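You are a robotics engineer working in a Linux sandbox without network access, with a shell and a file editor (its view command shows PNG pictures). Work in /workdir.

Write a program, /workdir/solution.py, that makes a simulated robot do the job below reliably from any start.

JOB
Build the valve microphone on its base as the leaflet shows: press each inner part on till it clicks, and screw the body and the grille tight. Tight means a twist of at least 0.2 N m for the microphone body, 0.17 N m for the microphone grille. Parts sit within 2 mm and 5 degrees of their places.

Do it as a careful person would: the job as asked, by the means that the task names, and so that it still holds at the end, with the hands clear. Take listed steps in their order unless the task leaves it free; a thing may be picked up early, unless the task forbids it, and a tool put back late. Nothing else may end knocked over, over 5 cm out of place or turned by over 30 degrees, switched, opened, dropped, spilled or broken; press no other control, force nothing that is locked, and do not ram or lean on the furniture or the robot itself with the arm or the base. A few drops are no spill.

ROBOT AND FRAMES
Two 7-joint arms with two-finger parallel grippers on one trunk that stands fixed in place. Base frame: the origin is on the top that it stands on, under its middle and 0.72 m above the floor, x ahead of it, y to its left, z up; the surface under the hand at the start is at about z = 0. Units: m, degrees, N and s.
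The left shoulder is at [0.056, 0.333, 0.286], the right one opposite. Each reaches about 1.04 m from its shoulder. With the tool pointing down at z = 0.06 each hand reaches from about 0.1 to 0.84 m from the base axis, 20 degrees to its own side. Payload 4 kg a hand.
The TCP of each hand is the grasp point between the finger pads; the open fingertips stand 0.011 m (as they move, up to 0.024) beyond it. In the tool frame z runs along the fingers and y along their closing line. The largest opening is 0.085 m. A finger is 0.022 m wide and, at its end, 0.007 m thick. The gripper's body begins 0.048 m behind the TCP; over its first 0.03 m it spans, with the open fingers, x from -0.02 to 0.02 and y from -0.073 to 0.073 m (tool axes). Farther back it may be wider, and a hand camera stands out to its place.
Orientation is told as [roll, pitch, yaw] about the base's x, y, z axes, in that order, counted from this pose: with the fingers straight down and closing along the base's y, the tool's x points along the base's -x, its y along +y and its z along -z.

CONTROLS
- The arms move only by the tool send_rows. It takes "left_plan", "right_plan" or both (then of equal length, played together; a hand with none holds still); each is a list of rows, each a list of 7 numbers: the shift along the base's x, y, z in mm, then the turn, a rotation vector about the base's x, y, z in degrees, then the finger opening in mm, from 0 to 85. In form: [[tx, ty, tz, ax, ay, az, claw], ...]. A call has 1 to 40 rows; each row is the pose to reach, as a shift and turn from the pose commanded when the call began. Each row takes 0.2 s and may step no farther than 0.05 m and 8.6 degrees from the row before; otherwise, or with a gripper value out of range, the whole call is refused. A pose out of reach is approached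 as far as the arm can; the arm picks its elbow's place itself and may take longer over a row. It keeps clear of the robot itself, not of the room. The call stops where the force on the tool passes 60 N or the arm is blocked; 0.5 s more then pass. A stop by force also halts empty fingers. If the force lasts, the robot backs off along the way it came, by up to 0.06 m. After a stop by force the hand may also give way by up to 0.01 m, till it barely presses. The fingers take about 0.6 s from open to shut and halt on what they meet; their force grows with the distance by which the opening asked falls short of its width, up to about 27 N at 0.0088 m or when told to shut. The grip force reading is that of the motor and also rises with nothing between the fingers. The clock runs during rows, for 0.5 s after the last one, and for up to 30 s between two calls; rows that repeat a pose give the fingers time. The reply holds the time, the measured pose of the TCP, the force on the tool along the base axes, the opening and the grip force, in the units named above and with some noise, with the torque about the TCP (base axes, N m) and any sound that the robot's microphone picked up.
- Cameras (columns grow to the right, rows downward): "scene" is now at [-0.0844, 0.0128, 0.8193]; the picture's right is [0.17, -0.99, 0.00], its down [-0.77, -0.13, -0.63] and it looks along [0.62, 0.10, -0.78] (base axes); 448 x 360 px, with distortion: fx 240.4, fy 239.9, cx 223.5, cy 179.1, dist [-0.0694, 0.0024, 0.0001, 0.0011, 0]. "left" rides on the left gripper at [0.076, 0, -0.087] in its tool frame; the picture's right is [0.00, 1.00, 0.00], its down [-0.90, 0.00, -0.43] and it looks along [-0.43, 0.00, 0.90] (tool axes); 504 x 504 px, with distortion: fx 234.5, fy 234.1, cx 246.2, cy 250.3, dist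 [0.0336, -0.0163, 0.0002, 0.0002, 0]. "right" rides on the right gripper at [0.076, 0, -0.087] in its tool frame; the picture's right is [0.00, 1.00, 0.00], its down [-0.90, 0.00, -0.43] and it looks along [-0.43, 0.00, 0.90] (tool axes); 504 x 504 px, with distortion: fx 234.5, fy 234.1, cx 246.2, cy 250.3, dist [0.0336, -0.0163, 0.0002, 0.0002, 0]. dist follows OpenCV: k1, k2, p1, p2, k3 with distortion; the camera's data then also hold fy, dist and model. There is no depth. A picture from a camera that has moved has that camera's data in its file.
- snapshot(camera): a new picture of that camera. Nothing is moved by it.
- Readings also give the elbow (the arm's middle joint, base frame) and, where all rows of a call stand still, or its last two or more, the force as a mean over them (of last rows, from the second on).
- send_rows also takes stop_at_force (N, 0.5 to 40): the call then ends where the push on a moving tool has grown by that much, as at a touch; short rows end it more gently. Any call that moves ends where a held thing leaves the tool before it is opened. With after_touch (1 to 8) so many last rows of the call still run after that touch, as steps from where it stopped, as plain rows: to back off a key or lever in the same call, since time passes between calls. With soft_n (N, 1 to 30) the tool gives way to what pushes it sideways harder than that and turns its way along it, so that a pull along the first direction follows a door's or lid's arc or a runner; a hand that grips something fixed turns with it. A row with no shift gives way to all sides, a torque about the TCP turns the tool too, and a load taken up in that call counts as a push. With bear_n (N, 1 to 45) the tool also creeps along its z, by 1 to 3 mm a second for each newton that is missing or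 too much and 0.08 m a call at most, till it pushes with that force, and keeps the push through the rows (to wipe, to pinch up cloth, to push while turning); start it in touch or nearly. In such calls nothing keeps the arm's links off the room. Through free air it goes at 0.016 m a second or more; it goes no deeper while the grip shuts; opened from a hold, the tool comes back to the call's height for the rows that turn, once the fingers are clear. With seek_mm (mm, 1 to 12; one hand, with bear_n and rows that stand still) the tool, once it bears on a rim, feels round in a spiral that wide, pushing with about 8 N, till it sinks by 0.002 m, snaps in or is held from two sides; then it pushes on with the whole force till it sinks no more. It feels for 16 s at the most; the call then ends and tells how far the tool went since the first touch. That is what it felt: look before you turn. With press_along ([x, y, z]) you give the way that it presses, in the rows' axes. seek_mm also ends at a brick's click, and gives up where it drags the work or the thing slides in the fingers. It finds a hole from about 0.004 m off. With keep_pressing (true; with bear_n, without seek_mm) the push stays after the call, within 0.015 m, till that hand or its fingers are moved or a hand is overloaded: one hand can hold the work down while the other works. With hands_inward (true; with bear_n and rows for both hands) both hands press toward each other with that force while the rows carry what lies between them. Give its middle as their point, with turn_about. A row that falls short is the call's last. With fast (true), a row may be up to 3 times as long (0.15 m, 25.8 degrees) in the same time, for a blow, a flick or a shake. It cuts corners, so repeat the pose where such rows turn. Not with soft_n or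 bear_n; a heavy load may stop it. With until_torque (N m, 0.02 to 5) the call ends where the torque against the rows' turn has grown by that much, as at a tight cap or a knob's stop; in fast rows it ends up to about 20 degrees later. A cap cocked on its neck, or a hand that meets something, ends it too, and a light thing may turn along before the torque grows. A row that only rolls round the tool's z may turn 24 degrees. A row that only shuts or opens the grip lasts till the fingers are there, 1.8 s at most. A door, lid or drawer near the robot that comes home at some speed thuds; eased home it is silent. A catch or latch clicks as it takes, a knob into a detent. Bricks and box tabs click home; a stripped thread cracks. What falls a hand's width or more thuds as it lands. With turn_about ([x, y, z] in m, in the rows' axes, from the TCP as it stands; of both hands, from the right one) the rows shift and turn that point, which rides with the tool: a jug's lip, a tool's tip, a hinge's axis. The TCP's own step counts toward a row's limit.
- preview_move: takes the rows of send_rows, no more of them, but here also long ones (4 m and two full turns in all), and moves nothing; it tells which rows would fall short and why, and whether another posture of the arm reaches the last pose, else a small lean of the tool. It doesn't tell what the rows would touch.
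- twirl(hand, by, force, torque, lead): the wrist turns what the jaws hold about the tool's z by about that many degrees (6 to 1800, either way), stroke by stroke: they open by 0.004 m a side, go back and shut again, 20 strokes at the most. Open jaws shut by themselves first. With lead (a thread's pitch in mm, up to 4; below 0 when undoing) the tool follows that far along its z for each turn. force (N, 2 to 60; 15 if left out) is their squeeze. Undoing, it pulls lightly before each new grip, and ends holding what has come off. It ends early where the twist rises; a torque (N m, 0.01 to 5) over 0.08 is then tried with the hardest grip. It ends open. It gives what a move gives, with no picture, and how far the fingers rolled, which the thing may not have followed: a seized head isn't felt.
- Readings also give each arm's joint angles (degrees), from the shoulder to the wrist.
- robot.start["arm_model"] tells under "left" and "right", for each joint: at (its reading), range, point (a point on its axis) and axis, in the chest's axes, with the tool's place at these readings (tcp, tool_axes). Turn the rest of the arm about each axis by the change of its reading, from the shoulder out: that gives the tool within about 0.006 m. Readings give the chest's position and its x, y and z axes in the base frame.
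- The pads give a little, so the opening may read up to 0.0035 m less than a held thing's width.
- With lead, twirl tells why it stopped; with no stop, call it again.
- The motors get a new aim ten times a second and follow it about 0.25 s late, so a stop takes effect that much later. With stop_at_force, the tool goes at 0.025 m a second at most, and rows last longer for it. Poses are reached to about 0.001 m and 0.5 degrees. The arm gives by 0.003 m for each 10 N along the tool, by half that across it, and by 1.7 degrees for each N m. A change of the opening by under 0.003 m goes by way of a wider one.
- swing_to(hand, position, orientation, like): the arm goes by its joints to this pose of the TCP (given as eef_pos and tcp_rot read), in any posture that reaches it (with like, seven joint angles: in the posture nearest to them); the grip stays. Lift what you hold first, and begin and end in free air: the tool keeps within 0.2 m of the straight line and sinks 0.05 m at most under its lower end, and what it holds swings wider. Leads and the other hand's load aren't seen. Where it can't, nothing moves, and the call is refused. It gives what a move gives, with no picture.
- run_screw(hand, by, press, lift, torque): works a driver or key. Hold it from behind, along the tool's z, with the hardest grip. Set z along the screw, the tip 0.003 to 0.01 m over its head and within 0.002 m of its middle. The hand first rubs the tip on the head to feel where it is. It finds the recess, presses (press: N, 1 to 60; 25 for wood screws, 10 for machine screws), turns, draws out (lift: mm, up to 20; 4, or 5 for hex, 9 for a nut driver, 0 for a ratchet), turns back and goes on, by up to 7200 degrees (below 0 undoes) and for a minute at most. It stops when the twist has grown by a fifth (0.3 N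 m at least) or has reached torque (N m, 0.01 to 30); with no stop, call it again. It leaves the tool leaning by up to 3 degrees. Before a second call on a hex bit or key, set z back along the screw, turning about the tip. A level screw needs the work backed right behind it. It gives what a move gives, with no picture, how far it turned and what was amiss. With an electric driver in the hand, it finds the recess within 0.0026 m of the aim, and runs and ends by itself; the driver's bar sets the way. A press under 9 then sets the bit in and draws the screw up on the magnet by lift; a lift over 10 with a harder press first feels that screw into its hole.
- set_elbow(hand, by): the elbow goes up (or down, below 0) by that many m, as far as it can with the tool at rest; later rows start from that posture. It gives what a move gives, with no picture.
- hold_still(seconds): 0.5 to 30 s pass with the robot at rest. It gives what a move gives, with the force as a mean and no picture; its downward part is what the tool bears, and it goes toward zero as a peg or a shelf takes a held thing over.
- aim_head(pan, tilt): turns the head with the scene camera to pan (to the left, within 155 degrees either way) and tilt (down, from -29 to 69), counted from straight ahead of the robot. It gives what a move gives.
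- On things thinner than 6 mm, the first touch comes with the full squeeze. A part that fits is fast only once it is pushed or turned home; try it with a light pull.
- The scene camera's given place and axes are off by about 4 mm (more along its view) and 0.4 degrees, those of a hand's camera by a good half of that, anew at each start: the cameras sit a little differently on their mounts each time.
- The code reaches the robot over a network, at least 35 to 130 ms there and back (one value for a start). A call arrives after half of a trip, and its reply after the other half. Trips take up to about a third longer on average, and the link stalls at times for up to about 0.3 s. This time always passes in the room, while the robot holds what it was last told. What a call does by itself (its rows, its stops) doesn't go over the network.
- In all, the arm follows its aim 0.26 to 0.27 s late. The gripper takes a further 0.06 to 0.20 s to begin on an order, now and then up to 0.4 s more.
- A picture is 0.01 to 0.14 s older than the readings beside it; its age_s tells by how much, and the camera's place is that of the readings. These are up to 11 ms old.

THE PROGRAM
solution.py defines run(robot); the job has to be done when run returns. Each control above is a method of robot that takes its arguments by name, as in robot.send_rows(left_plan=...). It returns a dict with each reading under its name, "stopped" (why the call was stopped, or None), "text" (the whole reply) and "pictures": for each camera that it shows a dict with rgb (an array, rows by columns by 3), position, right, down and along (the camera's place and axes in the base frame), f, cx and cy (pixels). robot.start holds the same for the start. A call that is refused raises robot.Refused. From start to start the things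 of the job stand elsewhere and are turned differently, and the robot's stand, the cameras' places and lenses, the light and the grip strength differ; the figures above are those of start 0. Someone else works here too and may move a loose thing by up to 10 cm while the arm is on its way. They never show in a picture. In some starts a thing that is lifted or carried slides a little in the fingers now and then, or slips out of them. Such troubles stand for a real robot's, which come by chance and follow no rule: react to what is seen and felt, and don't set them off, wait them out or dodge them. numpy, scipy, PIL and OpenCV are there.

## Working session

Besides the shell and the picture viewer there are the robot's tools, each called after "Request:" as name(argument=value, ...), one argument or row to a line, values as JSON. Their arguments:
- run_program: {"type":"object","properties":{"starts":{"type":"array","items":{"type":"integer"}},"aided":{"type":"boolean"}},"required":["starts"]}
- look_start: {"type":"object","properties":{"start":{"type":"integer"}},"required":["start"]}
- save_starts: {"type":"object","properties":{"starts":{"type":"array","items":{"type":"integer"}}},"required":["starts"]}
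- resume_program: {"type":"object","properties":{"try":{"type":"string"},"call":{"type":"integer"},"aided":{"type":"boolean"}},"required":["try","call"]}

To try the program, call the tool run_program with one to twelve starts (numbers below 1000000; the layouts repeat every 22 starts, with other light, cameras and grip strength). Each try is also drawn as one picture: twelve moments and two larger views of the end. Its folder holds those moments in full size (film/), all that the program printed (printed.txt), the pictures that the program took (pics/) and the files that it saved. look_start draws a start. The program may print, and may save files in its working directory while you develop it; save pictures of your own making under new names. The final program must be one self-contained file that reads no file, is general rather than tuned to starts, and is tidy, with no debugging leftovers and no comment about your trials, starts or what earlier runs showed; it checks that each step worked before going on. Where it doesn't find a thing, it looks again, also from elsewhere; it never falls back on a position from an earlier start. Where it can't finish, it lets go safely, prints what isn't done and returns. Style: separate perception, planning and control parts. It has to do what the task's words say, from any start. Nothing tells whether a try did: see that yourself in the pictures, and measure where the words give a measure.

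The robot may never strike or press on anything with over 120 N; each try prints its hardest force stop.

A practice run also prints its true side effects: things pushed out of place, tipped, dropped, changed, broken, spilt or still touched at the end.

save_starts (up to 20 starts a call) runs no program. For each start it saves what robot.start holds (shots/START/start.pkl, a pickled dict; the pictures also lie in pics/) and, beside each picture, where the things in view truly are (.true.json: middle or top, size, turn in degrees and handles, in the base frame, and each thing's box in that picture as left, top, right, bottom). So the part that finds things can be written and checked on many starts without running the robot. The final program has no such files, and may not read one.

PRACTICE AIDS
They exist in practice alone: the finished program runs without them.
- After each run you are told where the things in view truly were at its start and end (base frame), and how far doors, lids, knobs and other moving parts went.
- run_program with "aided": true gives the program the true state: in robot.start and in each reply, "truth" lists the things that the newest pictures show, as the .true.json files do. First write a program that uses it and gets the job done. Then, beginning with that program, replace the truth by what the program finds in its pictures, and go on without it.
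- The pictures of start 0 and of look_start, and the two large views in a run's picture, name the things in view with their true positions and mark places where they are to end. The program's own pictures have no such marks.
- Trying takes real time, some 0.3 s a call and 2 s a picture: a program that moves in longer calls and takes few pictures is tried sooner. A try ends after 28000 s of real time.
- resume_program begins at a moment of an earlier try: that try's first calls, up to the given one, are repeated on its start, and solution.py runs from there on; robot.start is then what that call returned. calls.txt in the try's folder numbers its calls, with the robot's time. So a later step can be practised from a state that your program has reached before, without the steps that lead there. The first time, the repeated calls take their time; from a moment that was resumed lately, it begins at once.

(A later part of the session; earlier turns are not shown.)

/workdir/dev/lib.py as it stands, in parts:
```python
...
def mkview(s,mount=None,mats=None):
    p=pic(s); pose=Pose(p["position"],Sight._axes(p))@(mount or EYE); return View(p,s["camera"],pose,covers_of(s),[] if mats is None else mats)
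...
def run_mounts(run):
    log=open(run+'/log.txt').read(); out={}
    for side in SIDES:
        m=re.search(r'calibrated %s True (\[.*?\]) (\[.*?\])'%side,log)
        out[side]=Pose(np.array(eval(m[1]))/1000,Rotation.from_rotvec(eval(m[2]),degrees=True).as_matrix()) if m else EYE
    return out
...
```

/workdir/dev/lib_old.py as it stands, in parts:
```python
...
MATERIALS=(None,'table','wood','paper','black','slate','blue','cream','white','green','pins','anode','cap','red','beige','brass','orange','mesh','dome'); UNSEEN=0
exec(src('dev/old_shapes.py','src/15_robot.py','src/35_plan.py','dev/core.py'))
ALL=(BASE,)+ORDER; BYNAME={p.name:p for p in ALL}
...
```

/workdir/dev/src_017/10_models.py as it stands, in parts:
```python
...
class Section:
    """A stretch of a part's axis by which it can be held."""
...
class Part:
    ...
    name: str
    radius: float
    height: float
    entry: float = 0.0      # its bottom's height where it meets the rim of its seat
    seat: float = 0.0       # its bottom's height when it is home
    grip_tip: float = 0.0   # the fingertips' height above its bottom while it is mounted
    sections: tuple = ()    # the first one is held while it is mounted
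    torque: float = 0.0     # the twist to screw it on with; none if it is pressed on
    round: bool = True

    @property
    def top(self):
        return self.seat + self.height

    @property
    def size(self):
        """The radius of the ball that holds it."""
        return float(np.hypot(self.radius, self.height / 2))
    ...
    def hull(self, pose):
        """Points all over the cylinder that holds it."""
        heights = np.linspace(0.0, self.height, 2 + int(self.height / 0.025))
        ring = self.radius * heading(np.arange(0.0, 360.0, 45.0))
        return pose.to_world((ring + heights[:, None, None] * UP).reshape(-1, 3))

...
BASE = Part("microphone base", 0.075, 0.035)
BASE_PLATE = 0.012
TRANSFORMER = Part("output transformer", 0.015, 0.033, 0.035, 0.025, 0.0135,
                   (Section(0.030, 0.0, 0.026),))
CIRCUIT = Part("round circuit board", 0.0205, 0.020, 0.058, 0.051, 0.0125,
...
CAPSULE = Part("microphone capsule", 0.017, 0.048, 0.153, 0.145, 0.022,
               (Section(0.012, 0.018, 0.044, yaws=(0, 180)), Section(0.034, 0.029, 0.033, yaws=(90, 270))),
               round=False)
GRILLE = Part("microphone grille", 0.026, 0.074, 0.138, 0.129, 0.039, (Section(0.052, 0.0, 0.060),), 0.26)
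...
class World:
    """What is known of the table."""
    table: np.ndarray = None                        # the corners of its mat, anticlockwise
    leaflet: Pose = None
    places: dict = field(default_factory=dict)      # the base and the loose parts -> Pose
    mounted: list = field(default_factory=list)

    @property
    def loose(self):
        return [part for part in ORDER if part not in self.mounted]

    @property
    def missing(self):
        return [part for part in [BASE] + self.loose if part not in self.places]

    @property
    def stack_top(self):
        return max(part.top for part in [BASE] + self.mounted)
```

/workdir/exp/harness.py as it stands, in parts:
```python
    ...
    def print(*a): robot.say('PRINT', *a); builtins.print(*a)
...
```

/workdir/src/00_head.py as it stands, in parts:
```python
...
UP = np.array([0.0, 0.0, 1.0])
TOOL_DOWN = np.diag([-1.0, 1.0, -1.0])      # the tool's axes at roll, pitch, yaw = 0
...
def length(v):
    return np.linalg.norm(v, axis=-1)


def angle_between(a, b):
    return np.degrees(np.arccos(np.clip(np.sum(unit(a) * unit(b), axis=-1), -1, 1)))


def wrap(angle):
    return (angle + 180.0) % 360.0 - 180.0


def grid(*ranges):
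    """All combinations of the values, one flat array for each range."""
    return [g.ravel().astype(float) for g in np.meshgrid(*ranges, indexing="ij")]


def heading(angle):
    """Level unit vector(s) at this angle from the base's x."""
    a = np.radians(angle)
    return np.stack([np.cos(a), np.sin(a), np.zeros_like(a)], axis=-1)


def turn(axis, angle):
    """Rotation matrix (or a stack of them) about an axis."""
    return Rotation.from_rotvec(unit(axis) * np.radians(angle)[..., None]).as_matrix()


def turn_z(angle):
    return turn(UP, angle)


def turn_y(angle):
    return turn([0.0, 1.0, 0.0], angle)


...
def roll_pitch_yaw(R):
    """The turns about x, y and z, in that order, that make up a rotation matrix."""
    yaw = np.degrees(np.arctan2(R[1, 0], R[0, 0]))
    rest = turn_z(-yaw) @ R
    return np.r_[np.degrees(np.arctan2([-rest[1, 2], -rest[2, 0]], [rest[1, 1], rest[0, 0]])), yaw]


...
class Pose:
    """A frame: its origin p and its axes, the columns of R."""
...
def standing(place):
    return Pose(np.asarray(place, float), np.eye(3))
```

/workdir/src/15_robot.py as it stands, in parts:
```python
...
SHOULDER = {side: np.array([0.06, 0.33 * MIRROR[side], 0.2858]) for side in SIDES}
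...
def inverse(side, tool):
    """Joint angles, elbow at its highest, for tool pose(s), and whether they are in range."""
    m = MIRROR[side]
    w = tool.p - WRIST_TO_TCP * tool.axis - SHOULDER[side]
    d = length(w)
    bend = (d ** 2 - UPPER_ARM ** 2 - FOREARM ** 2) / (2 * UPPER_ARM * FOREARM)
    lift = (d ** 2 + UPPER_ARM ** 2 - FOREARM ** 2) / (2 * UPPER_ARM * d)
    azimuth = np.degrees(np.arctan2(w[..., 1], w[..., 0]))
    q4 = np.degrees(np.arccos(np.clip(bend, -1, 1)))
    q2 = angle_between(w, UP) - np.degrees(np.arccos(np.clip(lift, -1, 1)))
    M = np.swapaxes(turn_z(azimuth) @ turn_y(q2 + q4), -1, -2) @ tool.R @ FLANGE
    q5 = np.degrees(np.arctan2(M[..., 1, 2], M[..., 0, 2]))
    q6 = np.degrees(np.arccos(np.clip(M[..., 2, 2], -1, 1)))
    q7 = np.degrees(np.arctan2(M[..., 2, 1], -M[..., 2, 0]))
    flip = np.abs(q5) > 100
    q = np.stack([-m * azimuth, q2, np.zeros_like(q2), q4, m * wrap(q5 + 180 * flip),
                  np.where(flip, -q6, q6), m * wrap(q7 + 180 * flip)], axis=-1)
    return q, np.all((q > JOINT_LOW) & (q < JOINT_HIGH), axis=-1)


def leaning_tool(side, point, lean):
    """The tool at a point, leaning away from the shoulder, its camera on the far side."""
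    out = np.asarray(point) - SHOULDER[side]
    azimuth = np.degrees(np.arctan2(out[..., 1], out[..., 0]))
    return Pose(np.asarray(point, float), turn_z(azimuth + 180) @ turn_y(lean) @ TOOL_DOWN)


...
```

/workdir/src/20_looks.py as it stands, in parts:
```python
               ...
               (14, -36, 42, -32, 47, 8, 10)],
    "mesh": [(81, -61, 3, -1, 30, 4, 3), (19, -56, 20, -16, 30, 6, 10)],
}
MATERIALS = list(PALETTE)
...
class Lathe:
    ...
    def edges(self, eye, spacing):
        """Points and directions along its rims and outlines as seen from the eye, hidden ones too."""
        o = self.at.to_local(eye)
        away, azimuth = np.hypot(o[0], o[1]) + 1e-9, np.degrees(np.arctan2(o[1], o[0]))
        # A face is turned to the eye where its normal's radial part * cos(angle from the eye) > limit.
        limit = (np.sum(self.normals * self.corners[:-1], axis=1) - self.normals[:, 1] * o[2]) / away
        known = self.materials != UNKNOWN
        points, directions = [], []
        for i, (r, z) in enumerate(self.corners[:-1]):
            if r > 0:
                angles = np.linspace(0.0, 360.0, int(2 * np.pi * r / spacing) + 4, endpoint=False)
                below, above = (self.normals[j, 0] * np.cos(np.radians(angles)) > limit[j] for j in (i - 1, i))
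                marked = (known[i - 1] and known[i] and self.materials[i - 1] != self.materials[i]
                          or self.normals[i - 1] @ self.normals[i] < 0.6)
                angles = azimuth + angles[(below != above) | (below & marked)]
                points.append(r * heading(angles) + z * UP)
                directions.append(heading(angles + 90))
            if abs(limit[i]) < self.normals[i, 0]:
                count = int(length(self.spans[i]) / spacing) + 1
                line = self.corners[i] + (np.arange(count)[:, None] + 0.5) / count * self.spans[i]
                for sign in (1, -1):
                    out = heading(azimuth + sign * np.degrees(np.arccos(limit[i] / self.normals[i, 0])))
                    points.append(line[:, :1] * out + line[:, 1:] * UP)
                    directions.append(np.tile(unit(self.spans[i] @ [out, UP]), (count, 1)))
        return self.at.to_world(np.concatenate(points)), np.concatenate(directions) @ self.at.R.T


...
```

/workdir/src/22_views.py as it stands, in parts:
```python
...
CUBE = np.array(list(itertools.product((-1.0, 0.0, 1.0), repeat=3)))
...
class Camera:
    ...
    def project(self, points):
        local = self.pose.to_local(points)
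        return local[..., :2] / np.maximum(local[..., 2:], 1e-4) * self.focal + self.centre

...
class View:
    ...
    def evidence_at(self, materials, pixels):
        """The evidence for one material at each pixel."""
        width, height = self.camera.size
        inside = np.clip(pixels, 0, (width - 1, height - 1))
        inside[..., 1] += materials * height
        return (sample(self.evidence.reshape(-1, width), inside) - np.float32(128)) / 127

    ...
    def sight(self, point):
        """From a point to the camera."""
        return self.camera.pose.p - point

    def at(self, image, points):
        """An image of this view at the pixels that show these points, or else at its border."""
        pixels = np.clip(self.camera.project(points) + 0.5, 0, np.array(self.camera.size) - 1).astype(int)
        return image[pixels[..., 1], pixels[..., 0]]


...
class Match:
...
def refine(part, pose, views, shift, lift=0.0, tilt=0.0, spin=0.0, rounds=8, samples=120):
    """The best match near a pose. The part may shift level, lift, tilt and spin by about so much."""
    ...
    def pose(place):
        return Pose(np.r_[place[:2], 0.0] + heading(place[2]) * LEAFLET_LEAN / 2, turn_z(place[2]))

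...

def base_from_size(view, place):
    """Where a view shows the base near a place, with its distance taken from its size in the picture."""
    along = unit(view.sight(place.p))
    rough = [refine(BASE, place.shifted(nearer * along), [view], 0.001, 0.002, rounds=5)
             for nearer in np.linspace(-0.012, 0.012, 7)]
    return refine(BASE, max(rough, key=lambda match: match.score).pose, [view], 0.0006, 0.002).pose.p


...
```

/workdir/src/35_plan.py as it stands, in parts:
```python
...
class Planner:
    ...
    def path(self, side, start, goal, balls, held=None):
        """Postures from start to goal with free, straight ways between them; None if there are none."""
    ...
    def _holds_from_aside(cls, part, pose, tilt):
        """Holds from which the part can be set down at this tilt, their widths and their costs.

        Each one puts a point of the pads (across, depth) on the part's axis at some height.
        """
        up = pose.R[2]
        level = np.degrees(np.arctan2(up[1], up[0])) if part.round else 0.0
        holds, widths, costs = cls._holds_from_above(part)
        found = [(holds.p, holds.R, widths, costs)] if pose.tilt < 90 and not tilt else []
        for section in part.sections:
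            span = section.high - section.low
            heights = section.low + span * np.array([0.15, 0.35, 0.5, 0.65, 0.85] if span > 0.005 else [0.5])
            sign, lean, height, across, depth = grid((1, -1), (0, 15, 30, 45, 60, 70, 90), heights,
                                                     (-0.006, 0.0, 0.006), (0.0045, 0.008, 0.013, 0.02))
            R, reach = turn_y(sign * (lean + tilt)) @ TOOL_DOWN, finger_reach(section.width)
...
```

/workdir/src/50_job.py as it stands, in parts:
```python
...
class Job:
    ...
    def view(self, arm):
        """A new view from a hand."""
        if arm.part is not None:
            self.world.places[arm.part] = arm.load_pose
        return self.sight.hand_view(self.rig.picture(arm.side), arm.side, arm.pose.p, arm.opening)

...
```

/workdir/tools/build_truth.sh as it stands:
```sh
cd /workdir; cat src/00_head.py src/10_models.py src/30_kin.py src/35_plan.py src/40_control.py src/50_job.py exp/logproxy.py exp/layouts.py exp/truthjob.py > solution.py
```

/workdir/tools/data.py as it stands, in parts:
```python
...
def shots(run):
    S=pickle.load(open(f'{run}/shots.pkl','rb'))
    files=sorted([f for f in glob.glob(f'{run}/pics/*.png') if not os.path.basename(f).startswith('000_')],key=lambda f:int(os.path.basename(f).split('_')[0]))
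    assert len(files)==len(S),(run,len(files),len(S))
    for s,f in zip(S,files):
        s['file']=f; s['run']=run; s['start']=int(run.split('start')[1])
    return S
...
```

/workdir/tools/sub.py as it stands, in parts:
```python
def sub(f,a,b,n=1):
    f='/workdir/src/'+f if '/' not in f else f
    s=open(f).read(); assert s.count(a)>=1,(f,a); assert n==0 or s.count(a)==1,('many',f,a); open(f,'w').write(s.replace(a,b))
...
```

```bash
cd /workdir; python3 - <<'E'
import sys; sys.path.insert(0,'tools')
from sub import *
f='00_head.py'
sub(f,'''def turn(axis, angle):''','''def bearing(v):
    """The angle from the base's x to a vector seen from above."""
    return np.degrees(np.arctan2(v[..., 1], v[..., 0]))


def turn(axis, angle):''')
sub(f,'''    yaw = np.degrees(np.arctan2(R[1, 0], R[0, 0]))
''','''    yaw = bearing(R[:, 0])
''')
sub('15_robot.py','np.degrees(np.arctan2(w[..., 1], w[..., 0]))','bearing(w)')
sub('15_robot.py','''    out = np.asarray(point) - SHOULDER[side]
    azimuth = np.degrees(np.arctan2(out[..., 1], out[..., 0]))
    return Pose(np.asarray(point, float), turn_z(azimuth + 180) @ turn_y(lean) @ TOOL_DOWN)''','''    return Pose(point, turn_z(bearing(SHOULDER[side] - point)) @ turn_y(lean) @ TOOL_DOWN)''')
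sub('20_looks.py','np.degrees(np.arctan2(o[1], o[0]))','bearing(o)')
sub('35_plan.py','np.degrees(np.arctan2(up[1], up[0]))','bearing(up)')
f='10_models.py'
sub(f,'''    round: bool = True
''','''    round: bool = True      # if not, it has two faces, along its y, and one is to face the base's front
    steady: bool = True     # whether it can be relied on to stand when it is set down
''')
sub(f,'''               (Section(0.012, 0.018, 0.044, yaws=(0, 180)), Section(0.034, 0.029, 0.033, yaws=(90, 270))),
               round=False)''','''               (Section(0.012, 0.018, 0.044, 0.015, (0, 180)), Section(0.034, 0.029, 0.033, 0.015, (90, 270))),
               round=False, steady=False)''')
sub(f,'''BASE_PLATE = 0.012
''','''BASE_PLATE = 0.012
BADGE_RADIUS, BADGE_HEIGHT = 0.027, 0.021       # the badge on its collar marks the base's front
''')
sub(f,'''    mounted: list = field(default_factory=list)
''','''    front: float = None                             # the bearing of the base's badge
    mounted: list = field(default_factory=list)
''')
sub('20_looks.py','''    "mesh": [''','''    "teal": [(100, -160, -45, 7, 35, 18, 4)],
    "mesh": [''')
sub('22_views.py','''def base_from_size(''','''def badge_bearing(view, base):
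    """The bearing from the base's axis at which a view shows its badge; None if it does not."""
    angles, heights = grid(bearing(view.sight(base.p)) + np.arange(-65.0, 66.0), np.linspace(-0.003, 0.003, 7))
    points = base.p + BADGE_RADIUS * heading(angles) + (BADGE_HEIGHT + heights[:, None]) * UP
    teal = np.maximum(view.evidence_at(MATERIALS.index("teal"), view.camera.project(points)), 0.0)
    return np.average(angles, weights=teal) if teal.sum() > 12 else None


def base_from_size(''')
E
cat > dev/t30.py <<'E'
exec(open('/workdir/dev/lib.py').read())
import multiprocessing as mp
def one(run):
    if not os.path.exists(run+'/shots.pkl'): return []
    M=run_mounts(run); out=[]
    for s in shots(run):
        if s['camera']=='scene' or not any(x['name']==BASE.name for x in s['truth'] or []): continue
        t=s['all_truth'][BASE.name]; c=np.array(t['centre']); d=np.array(s['meta']['position'])-c
        az=wrap(bearing(d)-t['yaw']+90); sl=angle_between(d,UP)
        if 33<sl<75 and length(d)<0.34 and angle_between(-d,s['meta']['along'])<44:
            v=mkview(s,M[s['camera']]); b=standing(c*[1,1,0])
            if v.at(v.open,BASE.hull(b)).mean()<0.7: continue
            m=refine(BASE,b,[v],0.001); a=badge_bearing(v,m.pose)
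            P=b.p+0.0265*heading(t['yaw']-90.)+0.021*UP
            out.append((az,sl,length(d)*100,m.score*100,length(m.pose.p-b.p)*1000,np.nan if a is None else wrap(a-t['yaw']+90),v.at(v.open,P+0.004*CUBE).mean()))
    return out
with mp.Pool(2) as P: R=np.array(sum(P.map(one,sorted(glob.glob('runs/01[78]_*'))),[]))
R=R[np.argsort(np.abs(R[:,0]))]; np.set_printoptions(precision=1); print(R[np.abs(R[:,0])<70]); far=R[np.abs(R[:,0])>=70]; print(len(far),far[~np.isnan(far[:,5])],far[:,3].min())
E
python3 dev/t30.py
```

```text
[[ -3.   47.6  30.1 118.    0.4  -0.6   1. ]
 [ -8.4  33.7  26.1 114.7   0.3  -0.4   1. ]
 [ 10.1  43.   32.6  63.9   1.6  -0.2   1. ]
 [ 10.2  43.   32.6  63.1   1.6  -0.4   1. ]
 [-12.   53.8  30.  106.5   1.5   nan   0. ]
 [-19.6  46.5  30.3 101.4   0.7  -2.2   1. ]
 [ 19.7  35.2  29.1 108.6   0.7   0.1   1. ]
 [ 27.   39.5  27.3  96.5   1.2   2.7   1. ]
 [-33.3  41.5  25.8  92.2   0.4 -12.3   1. ]
 [-34.   45.   32.3  99.2   1.3  -6.6   1. ]
 [-35.   39.1  30.6 106.9   0.1  -1.4   1. ]
 [-37.7  41.2  28.7  97.8   0.2   nan   0. ]
 [-38.   38.6  30.5 103.    0.2  -0.5   0.9]
 [ 47.   41.7  30.5 124.8   0.9   1.7   1. ]
 [-48.5  58.4  30.9 102.1   1.4 -16.7   1. ]
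 [ 49.4  50.9  30.3  99.3   1.3   1.1   0.7]
 [-50.8  36.6  26.7 113.7   1.3 -14.7   1. ]
 [-51.5  33.8  28.7 118.3   1.1  -6.8   1. ]
 [ 52.   41.7  30.7 103.7   1.1   3.5   0.7]
 [ 53.3  52.6  33.1 117.5   1.7   0.1   1. ]
 [-54.4  60.6  29.   93.6   0.1  -3.5   1. ]
 [-54.4  40.4  24.4 115.    0.3  -8.9   1. ]
 [-63.7  37.   31.3 112.8   0.1  -4.7   1. ]
 [-64.3  34.3  31.2 100.    1.1   nan   1. ]
 [-65.5  49.5  33.5 107.4   1.1   nan   1. ]
 [-67.9  41.1  31.7 113.8   1.2 -38.3   1. ]
 [ 69.1  37.3  27.4 114.6   0.2   nan   1. ]]
36 [[ -72.7   40.    31.    87.     1.4  -80.4    0. ]
 [  74.1   39.5   28.3  107.1    0.3  101.9    1. ]
 [ -76.3   49.2   33.1   89.5    0.9  -75.6    1. ]
 [ -96.    55.5   32.2  114.4    1.8  -77.3    1. ]
 [ -96.2   33.1   25.9  108.9    0.5  -86.     1. ]
 [-105.5   34.4   28.7  120.4    0.7  -83.5    1. ]
 [ 114.6   40.2   29.3   97.9    0.5  128.7    1. ]
 [-119.    44.1   25.1   98.8    1.7  -82.     1. ]
 [ 121.3   43.6   24.5   99.9    0.6   92.8    1. ]] 74.03701279358437
```

```bash
cd /workdir; wc -l src/*.py; cat src/00_head.py src/10_models.py src/15_robot.py
```

```text
  136 src/00_head.py
  104 src/10_models.py
  161 src/15_robot.py
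  157 src/20_looks.py
  386 src/22_views.py
  231 src/24_sight.py
  327 src/35_plan.py
  205 src/40_control.py
  362 src/50_job.py
 2069 total
"""Builds the valve microphone on its base.

The file has four parts:
  1. geometry and the models of the parts,
  2. perception: pictures -> where the parts, the base and the leaflet are,
  3. planning: kinematics, clearance, paths, views and grasps,
  4. control: moving, gripping, pressing, screwing, and the job itself.
Lengths are in metres and angles in degrees unless a name says otherwise.
"""
import heapq
import itertools
from collections import deque
from dataclasses import dataclass, field

import cv2
import numpy as np
from scipy import ndimage
from scipy.spatial.transform import Rotation

# =====================================================================================
# Geometry
# =====================================================================================

UP = np.array([0.0, 0.0, 1.0])
TOOL_DOWN = np.diag([-1.0, 1.0, -1.0])      # the tool's axes at roll, pitch, yaw = 0


def unit(v):
    v = np.asarray(v, float)
    return v / np.maximum(np.linalg.norm(v, axis=-1, keepdims=True), 1e-12)


def length(v):
    return np.linalg.norm(v, axis=-1)


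def angle_between(a, b):
    return np.degrees(np.arccos(np.clip(np.sum(unit(a) * unit(b), axis=-1), -1, 1)))


def wrap(angle):
    return (angle + 180.0) % 360.0 - 180.0


def grid(*ranges):
    """All combinations of the values, one flat array for each range."""
    return [g.ravel().astype(float) for g in np.meshgrid(*ranges, indexing="ij")]


def heading(angle):
    """Level unit vector(s) at this angle from the base's x."""
    a = np.radians(angle)
    return np.stack([np.cos(a), np.sin(a), np.zeros_like(a)], axis=-1)


def bearing(v):
    """The angle from the base's x to a vector seen from above."""
    return np.degrees(np.arctan2(v[..., 1], v[..., 0]))


def turn(axis, angle):
    """Rotation matrix (or a stack of them) about an axis."""
    return Rotation.from_rotvec(unit(axis) * np.radians(angle)[..., None]).as_matrix()


def turn_z(angle):
    return turn(UP, angle)


def turn_y(angle):
    return turn([0.0, 1.0, 0.0], angle)


def rotation_vector(R):
    return Rotation.from_matrix(R).as_rotvec(degrees=True)


def roll_pitch_yaw(R):
    """The turns about x, y and z, in that order, that make up a rotation matrix."""
    yaw = bearing(R[:, 0])
    rest = turn_z(-yaw) @ R
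    return np.r_[np.degrees(np.arctan2([-rest[1, 2], -rest[2, 0]], [rest[1, 1], rest[0, 0]])), yaw]


def frame_along(axis, hint=(0.31, 0.95, 0.0)):
    """A rotation matrix with this z axis and its y axis as near to the hint as can be."""
    z = unit(axis)
    x = np.cross(hint, z)
    x = unit(x if length(x) > 1e-3 else np.cross(UP, z))
    return np.stack([x, np.cross(z, x), z], axis=-1)


def cylinder_gap(beside, beyond):
    """The distance to a cylinder of points that are so far outside its wall and beyond its ends."""
    return np.where((beside > 0) & (beyond > 0), np.hypot(beside, beyond), np.maximum(beside, beyond))


@dataclass
class Pose:
    """A frame: its origin p and its axes, the columns of R."""
    p: np.ndarray
    R: np.ndarray

    @property
    def axis(self):
        return self.R[..., 2]

    @property
    def tilt(self):
        return float(angle_between(self.axis, UP))

    def __matmul__(self, other):
        return Pose(self.p + (self.R @ other.p[..., None])[..., 0], self.R @ other.R)

    def __getitem__(self, index):
        return Pose(self.p[index], self.R[index])

    def inverse(self):
        back = np.swapaxes(self.R, -1, -2)
        return Pose(-(back @ self.p[..., None])[..., 0], back)

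    def to_world(self, points):
        return points @ np.swapaxes(self.R, -1, -2) + self.p[..., None, :]

    def to_local(self, points):
        return (points - self.p) @ self.R

    def shifted(self, by):
        return Pose(self.p + by, self.R)

    def backed(self, distance):
        return Pose(self.p - distance * self.axis, self.R)


def standing(place):
    return Pose(np.asarray(place, float), np.eye(3))


# =====================================================================================
# Models: the parts, as the leaflet shows them
# =====================================================================================


@dataclass(frozen=True)
class Section:
    """A stretch of a part's axis by which it can be held."""
    width: float
    low: float
    high: float
    floor: float = -1.0     # the pads have to stay above this, where the part is wider below
    yaws: tuple = tuple(range(0, 360, 15))


@dataclass(frozen=True, eq=False)
class Part:
    """A part. Its frame has its origin in the middle of its bottom and z along its axis."""
    name: str
    radius: float
    height: float
    entry: float = 0.0      # its bottom's height where it meets the rim of its seat
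    seat: float = 0.0       # its bottom's height when it is home
    grip_tip: float = 0.0   # the fingertips' height above its bottom while it is mounted
    sections: tuple = ()    # the first one is held while it is mounted
    torque: float = 0.0     # the twist to screw it on with; none if it is pressed on
    round: bool = True      # if not, it has two faces, along its y, and one is to face the base's front
    steady: bool = True     # whether it can be relied on to stand when it is set down

    @property
    def top(self):
        return self.seat + self.height

    @property
    def size(self):
        """The radius of the ball that holds it."""
        return float(np.hypot(self.radius, self.height / 2))

    @property
    def grip_width(self):
        return self.sections[0].width

    def middle(self, pose):
        return pose.p + pose.axis * self.height / 2

    def hull(self, pose):
        """Points all over the cylinder that holds it."""
        heights = np.linspace(0.0, self.height, 2 + int(self.height / 0.025))
        ring = self.radius * heading(np.arange(0.0, 360.0, 45.0))
        return pose.to_world((ring + heights[:, None, None] * UP).reshape(-1, 3))

    def gap(self, pose, points):
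        """How far points are from that cylinder; below zero inside it."""
        x, y, z = pose.to_local(points).T
        return cylinder_gap(np.hypot(x, y) - self.radius, np.maximum(-z, z - self.height))


BASE = Part("microphone base", 0.075, 0.035)
BASE_PLATE = 0.012
BADGE_RADIUS, BADGE_HEIGHT = 0.027, 0.021       # the badge on its collar marks the base's front
TRANSFORMER = Part("output transformer", 0.015, 0.033, 0.035, 0.025, 0.0135,
                   (Section(0.030, 0.0, 0.026),))
CIRCUIT = Part("round circuit board", 0.0205, 0.020, 0.058, 0.051, 0.0125,
               (Section(0.023, 0.010, 0.020, 0.0115), Section(0.041, 0.008, 0.010)))
VALVE = Part("microphone valve", 0.0105, 0.053, 0.071, 0.065, 0.028, (Section(0.021, 0.009, 0.047),))
DAMPER = Part("valve damper", 0.0145, 0.015, 0.118, 0.106, 0.004, (Section(0.029, 0.0, 0.015),))
BODY = Part("microphone body", 0.026, 0.113, 0.035, 0.025, 0.068, (Section(0.052, 0.0, 0.103),), 0.30)
MOUNT = Part("capsule mount", 0.0205, 0.021, 0.138, 0.132, 0.0135,
             (Section(0.019, 0.012, 0.021, 0.013), Section(0.041, 0.007, 0.011)))
CAPSULE = Part("microphone capsule", 0.017, 0.048, 0.153, 0.145, 0.022,
               (Section(0.012, 0.018, 0.044, 0.015, (0, 180)), Section(0.034, 0.029, 0.033, 0.015, (90, 270))),
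               round=False, steady=False)
GRILLE = Part("microphone grille", 0.026, 0.074, 0.138, 0.129, 0.039, (Section(0.052, 0.0, 0.060),), 0.26)
ORDER = (TRANSFORMER, CIRCUIT, VALVE, DAMPER, BODY, MOUNT, CAPSULE, GRILLE)

THREAD_PITCH = 0.0015
BOARD_TOP = 0.009

# The leaflet's frame: origin in the middle of the card's lower edge, x the way it faces.
LEAFLET_WIDTH, LEAFLET_HEIGHT, LEAFLET_LEAN, LEAFLET_DEPTH = 0.42, 0.264, 0.15, 0.193


@dataclass
class World:
    """What is known of the table."""
    table: np.ndarray = None                        # the corners of its mat, anticlockwise
    leaflet: Pose = None
    places: dict = field(default_factory=dict)      # the base and the loose parts -> Pose
    front: float = None                             # the bearing of the base's badge
    mounted: list = field(default_factory=list)

    @property
    def loose(self):
        return [part for part in ORDER if part not in self.mounted]

    @property
    def missing(self):
        return [part for part in [BASE] + self.loose if part not in self.places]

    @property
    def stack_top(self):
        return max(part.top for part in [BASE] + self.mounted)


# =====================================================================================
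# Models: the robot
# =====================================================================================

SIDES = ("left", "right")
OTHER = {"left": "right", "right": "left"}
MIRROR = {"left": 1.0, "right": -1.0}
SHOULDER = {side: np.array([0.06, 0.33 * MIRROR[side], 0.2858]) for side in SIDES}
UPPER_ARM, FOREARM, WRIST_TO_TCP = 0.4208, 0.3143, 0.3095
JOINT_LOW = np.array([-160.0, -115.0, -160.0, 9.0, -160.0, -111.0, -160.0])
JOINT_HIGH = np.array([160.0, 115.0, 160.0, 140.0, 160.0, 111.0, 160.0])
FLANGE = np.diag([-1.0, -1.0, 1.0])
PARK = np.array([-75.0, 8.0, 0.0, 82.0, 0.0, 85.0, 0.0])


def forward(side, q):
    """Elbow, wrist and tool pose for joint angles q (..., 7)."""
    m = MIRROR[side]
    q = np.moveaxis(np.asarray(q, float), -1, 0)
    upper = turn_z(-m * q[0]) @ turn_y(q[1]) @ turn_z(m * q[2])
    lower = upper @ turn_y(q[3])
    R = lower @ turn_z(m * q[4]) @ turn_y(q[5]) @ turn_z(m * q[6]) @ FLANGE
    elbow = SHOULDER[side] + UPPER_ARM * upper[..., 2]
    wrist = elbow + FOREARM * lower[..., 2]
    return elbow, wrist, Pose(wrist + WRIST_TO_TCP * R[..., 2], R)


def inverse(side, tool):
    """Joint angles, elbow at its highest, for tool pose(s), and whether they are in range."""
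    m = MIRROR[side]
    w = tool.p - WRIST_TO_TCP * tool.axis - SHOULDER[side]
    d = length(w)
    bend = (d ** 2 - UPPER_ARM ** 2 - FOREARM ** 2) / (2 * UPPER_ARM * FOREARM)
    lift = (d ** 2 + UPPER_ARM ** 2 - FOREARM ** 2) / (2 * UPPER_ARM * d)
    azimuth = bearing(w)
    q4 = np.degrees(np.arccos(np.clip(bend, -1, 1)))
    q2 = angle_between(w, UP) - np.degrees(np.arccos(np.clip(lift, -1, 1)))
    M = np.swapaxes(turn_z(azimuth) @ turn_y(q2 + q4), -1, -2) @ tool.R @ FLANGE
    q5 = np.degrees(np.arctan2(M[..., 1, 2], M[..., 0, 2]))
    q6 = np.degrees(np.arccos(np.clip(M[..., 2, 2], -1, 1)))
    q7 = np.degrees(np.arctan2(M[..., 2, 1], -M[..., 2, 0]))
    flip = np.abs(q5) > 100
    q = np.stack([-m * azimuth, q2, np.zeros_like(q2), q4, m * wrap(q5 + 180 * flip),
                  np.where(flip, -q6, q6), m * wrap(q7 + 180 * flip)], axis=-1)
    return q, np.all((q > JOINT_LOW) & (q < JOINT_HIGH), axis=-1)


def leaning_tool(side, point, lean):
    """The tool at a point, leaning away from the shoulder, its camera on the far side."""
    return Pose(point, turn_z(bearing(SHOULDER[side] - point)) @ turn_y(lean) @ TOOL_DOWN)


WIDE_OPEN = 0.085
CAMERA_AT = np.array([0.0757, 0.0, -0.087])
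CAMERA_AXES = turn_y(-25.5) @ turn_z(90.0)      # right, down, along in the tool's frame
TRUNK = (((0.0, 0.0, 0.0), (0.0, 0.0, 0.09), 0.053), ((0.065, 0.0, 0.075), (-0.14, 0.0, 0.075), 0.042),
         ((0.0, 0.0, 0.08), (-0.075, 0.0, 0.68), 0.036))
HEAD = ((-0.09, 0.0, 0.66), (-0.1, 0.0, 0.92), 0.09)


def finger_reach(opening):
    """How far the fingertips stand beyond the TCP."""
    return float(np.interp(opening, [0.0, 0.03, 0.052, 0.07, 0.085],
                           [0.0241, 0.0237, 0.0205, 0.016, 0.0109]))


def hand_balls(opening, shuts_to=None):
    """Balls (x, y, z, radius) in the tool's frame that cover the hand."""
    tip, y = finger_reach(opening if shuts_to is None else shuts_to), opening / 2
    finger = [(x, y + out, tip, 0.0) for x in (-0.011, 0.011) for out in (0.0, 0.007)]
    finger += [(x, y + 0.004, tip - back, 0.004) for x in (-0.007, 0.0, 0.007)
               for back in (0.004, 0.012)]
    finger += [(x, y + 0.007, tip - 0.024, 0.007) for x in (-0.005, 0.005)]
    finger += [(0.0, y + 0.013, tip - 0.038, 0.013), (0.0, y + 0.017, tip - 0.056, 0.017),
               (0.0, min(y + 0.02, 0.054), -0.066, 0.021), (0.0, 0.018, -0.07, 0.022)]
    finger += [(x, 0.018, -0.044, 0.013) for x in (-0.008, 0.008)]
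    rest = [(0.0, 0.0, -0.10, 0.041), (0.0, 0.0, -0.14, 0.045), (0.0, 0.0, -0.19, 0.05),
            (0.0, 0.0, -0.25, 0.052), (0.076, 0.0, -0.095, 0.024), (0.05, 0.0, -0.115, 0.02)]
    return np.concatenate([finger, np.array(finger) * [1, -1, 1, 1], rest])


def hand_height(tools, opening):
    """The height of the hand's lowest point for each of these tool poses."""
    balls = hand_balls(opening)
    return tools.p[:, 2] + (tools.R[:, 2] @ balls[:, :3].T - balls[:, 3]).min(axis=1)


def gripper_solids(opening):
    """The corners, in the tool's frame, of convex solids that cover what its camera sees of the gripper."""
    def slab(x, y0, y1, z):
        return [(side * x, y, z) for side in (-1, 1) for y in (y0, y1)]

    tip, y = finger_reach(opening), opening / 2 - 0.003
    finger = np.array(slab(0.013, y, y + 0.013, tip + 0.002) + slab(0.013, y, y + 0.03, tip - 0.04))
    links = np.array(slab(0.021, y, y + 0.036, tip - 0.036) + slab(0.021, 0.008, 0.075, -0.064))
    palm = np.array(slab(0.02, -0.03, 0.03, -0.045) + slab(0.038, -0.045, 0.045, -0.075))
    return [finger, finger * [1, -1, 1], links, links * [1, -1, 1], palm]


def load_balls(part, hold):
    """Balls that cover a part held with the tool at the pose hold in the part's frame."""
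    points = part.hull(hold.inverse())
    return np.c_[points, np.zeros(len(points))]


def robot_rods(parked):
    """(start, end, radius) of the trunk, the shoulders' posts and the arms that are parked."""
    rods = [*TRUNK] + [(SHOULDER[side] * [1, 1, 0], SHOULDER[side] + 0.05 * UP, 0.052) for side in SIDES]
    for side in parked:
        elbow, wrist, tool = forward(side, PARK)
        rods += [(SHOULDER[side], elbow, 0.07), (elbow, wrist, 0.07), (wrist, tool.p, 0.10)]
    return rods


class Obstacles:
    """All that one arm has to keep clear of: cylinders, and the leaflet as a prism."""

    def __init__(self, world, side, without=()):
        rods = robot_rods([OTHER[side]]) + [HEAD]
        for part, pose in world.places.items():
            if part in without:
                continue
            if part is BASE:
                rods.append((pose.p, pose.p + BASE_PLATE * UP, BASE.radius))
                rods.append((pose.p, pose.p + world.stack_top * UP, BODY.radius))
            else:
                rods.append((pose.p, pose.p + part.height * pose.axis, part.radius))
        self.start, end, self.radius = (np.array(column, float) for column in zip(*rods))
        self.axis, self.length = unit(end - self.start), length(end - self.start)
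        self.leaflet = world.leaflet

    def distance(self, points):
        flat = points.reshape(-1, 3)
        along = flat @ self.axis.T - np.sum(self.start * self.axis, axis=1)
        square = (np.sum(flat ** 2, axis=1)[:, None] - 2 * flat @ self.start.T
                  + np.sum(self.start ** 2, axis=1))
        beside = np.sqrt(np.maximum(square - along ** 2, 0.0)) - self.radius
        gaps = cylinder_gap(beside, np.maximum(-along, along - self.length)).min(axis=1)
        if self.leaflet is not None:
            x, y, z = self.leaflet.to_local(flat).T
            front = unit([LEAFLET_HEIGHT, LEAFLET_LEAN])
            back = unit([-LEAFLET_HEIGHT, LEAFLET_DEPTH - LEAFLET_LEAN])
            faces = [front[0] * x + front[1] * z, back[0] * (x + LEAFLET_DEPTH) + back[1] * z,
                     np.abs(y) - LEAFLET_WIDTH / 2, z - LEAFLET_HEIGHT]
            gaps = np.minimum(gaps, np.max(faces, axis=0) - 0.005)
        return gaps.reshape(points.shape[:-1])

    def clearance(self, side, q, balls):
        """For postures q (n, 7): the least gap to any obstacle, and the lowest point's height."""
        elbow, wrist, tool = forward(side, q)
        upper = [SHOULDER[side] + share * (elbow - SHOULDER[side]) for share in (0.45, 0.65, 0.85)]
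        lower = [elbow + share * (wrist - elbow) for share in (0.0, 0.25, 0.5, 0.75, 1.0)]
        points = np.concatenate([tool.to_world(balls[:, :3]), np.stack(upper + lower, axis=1)], axis=1)
        radii = np.r_[balls[:, 3], 0.055, 0.055, 0.06, 0.065, 0.06, 0.055, 0.052, 0.052]
        return (self.distance(points) - radii).min(axis=1), (points[..., 2] - radii).min(axis=1)

    def in_sight(self, eye, point, width):
        line = np.linspace(eye, point + 0.03 * unit(eye - point), 25)
        return bool(np.all(self.distance(line) > width * np.linspace(0.0, 1.0, 25)))
```

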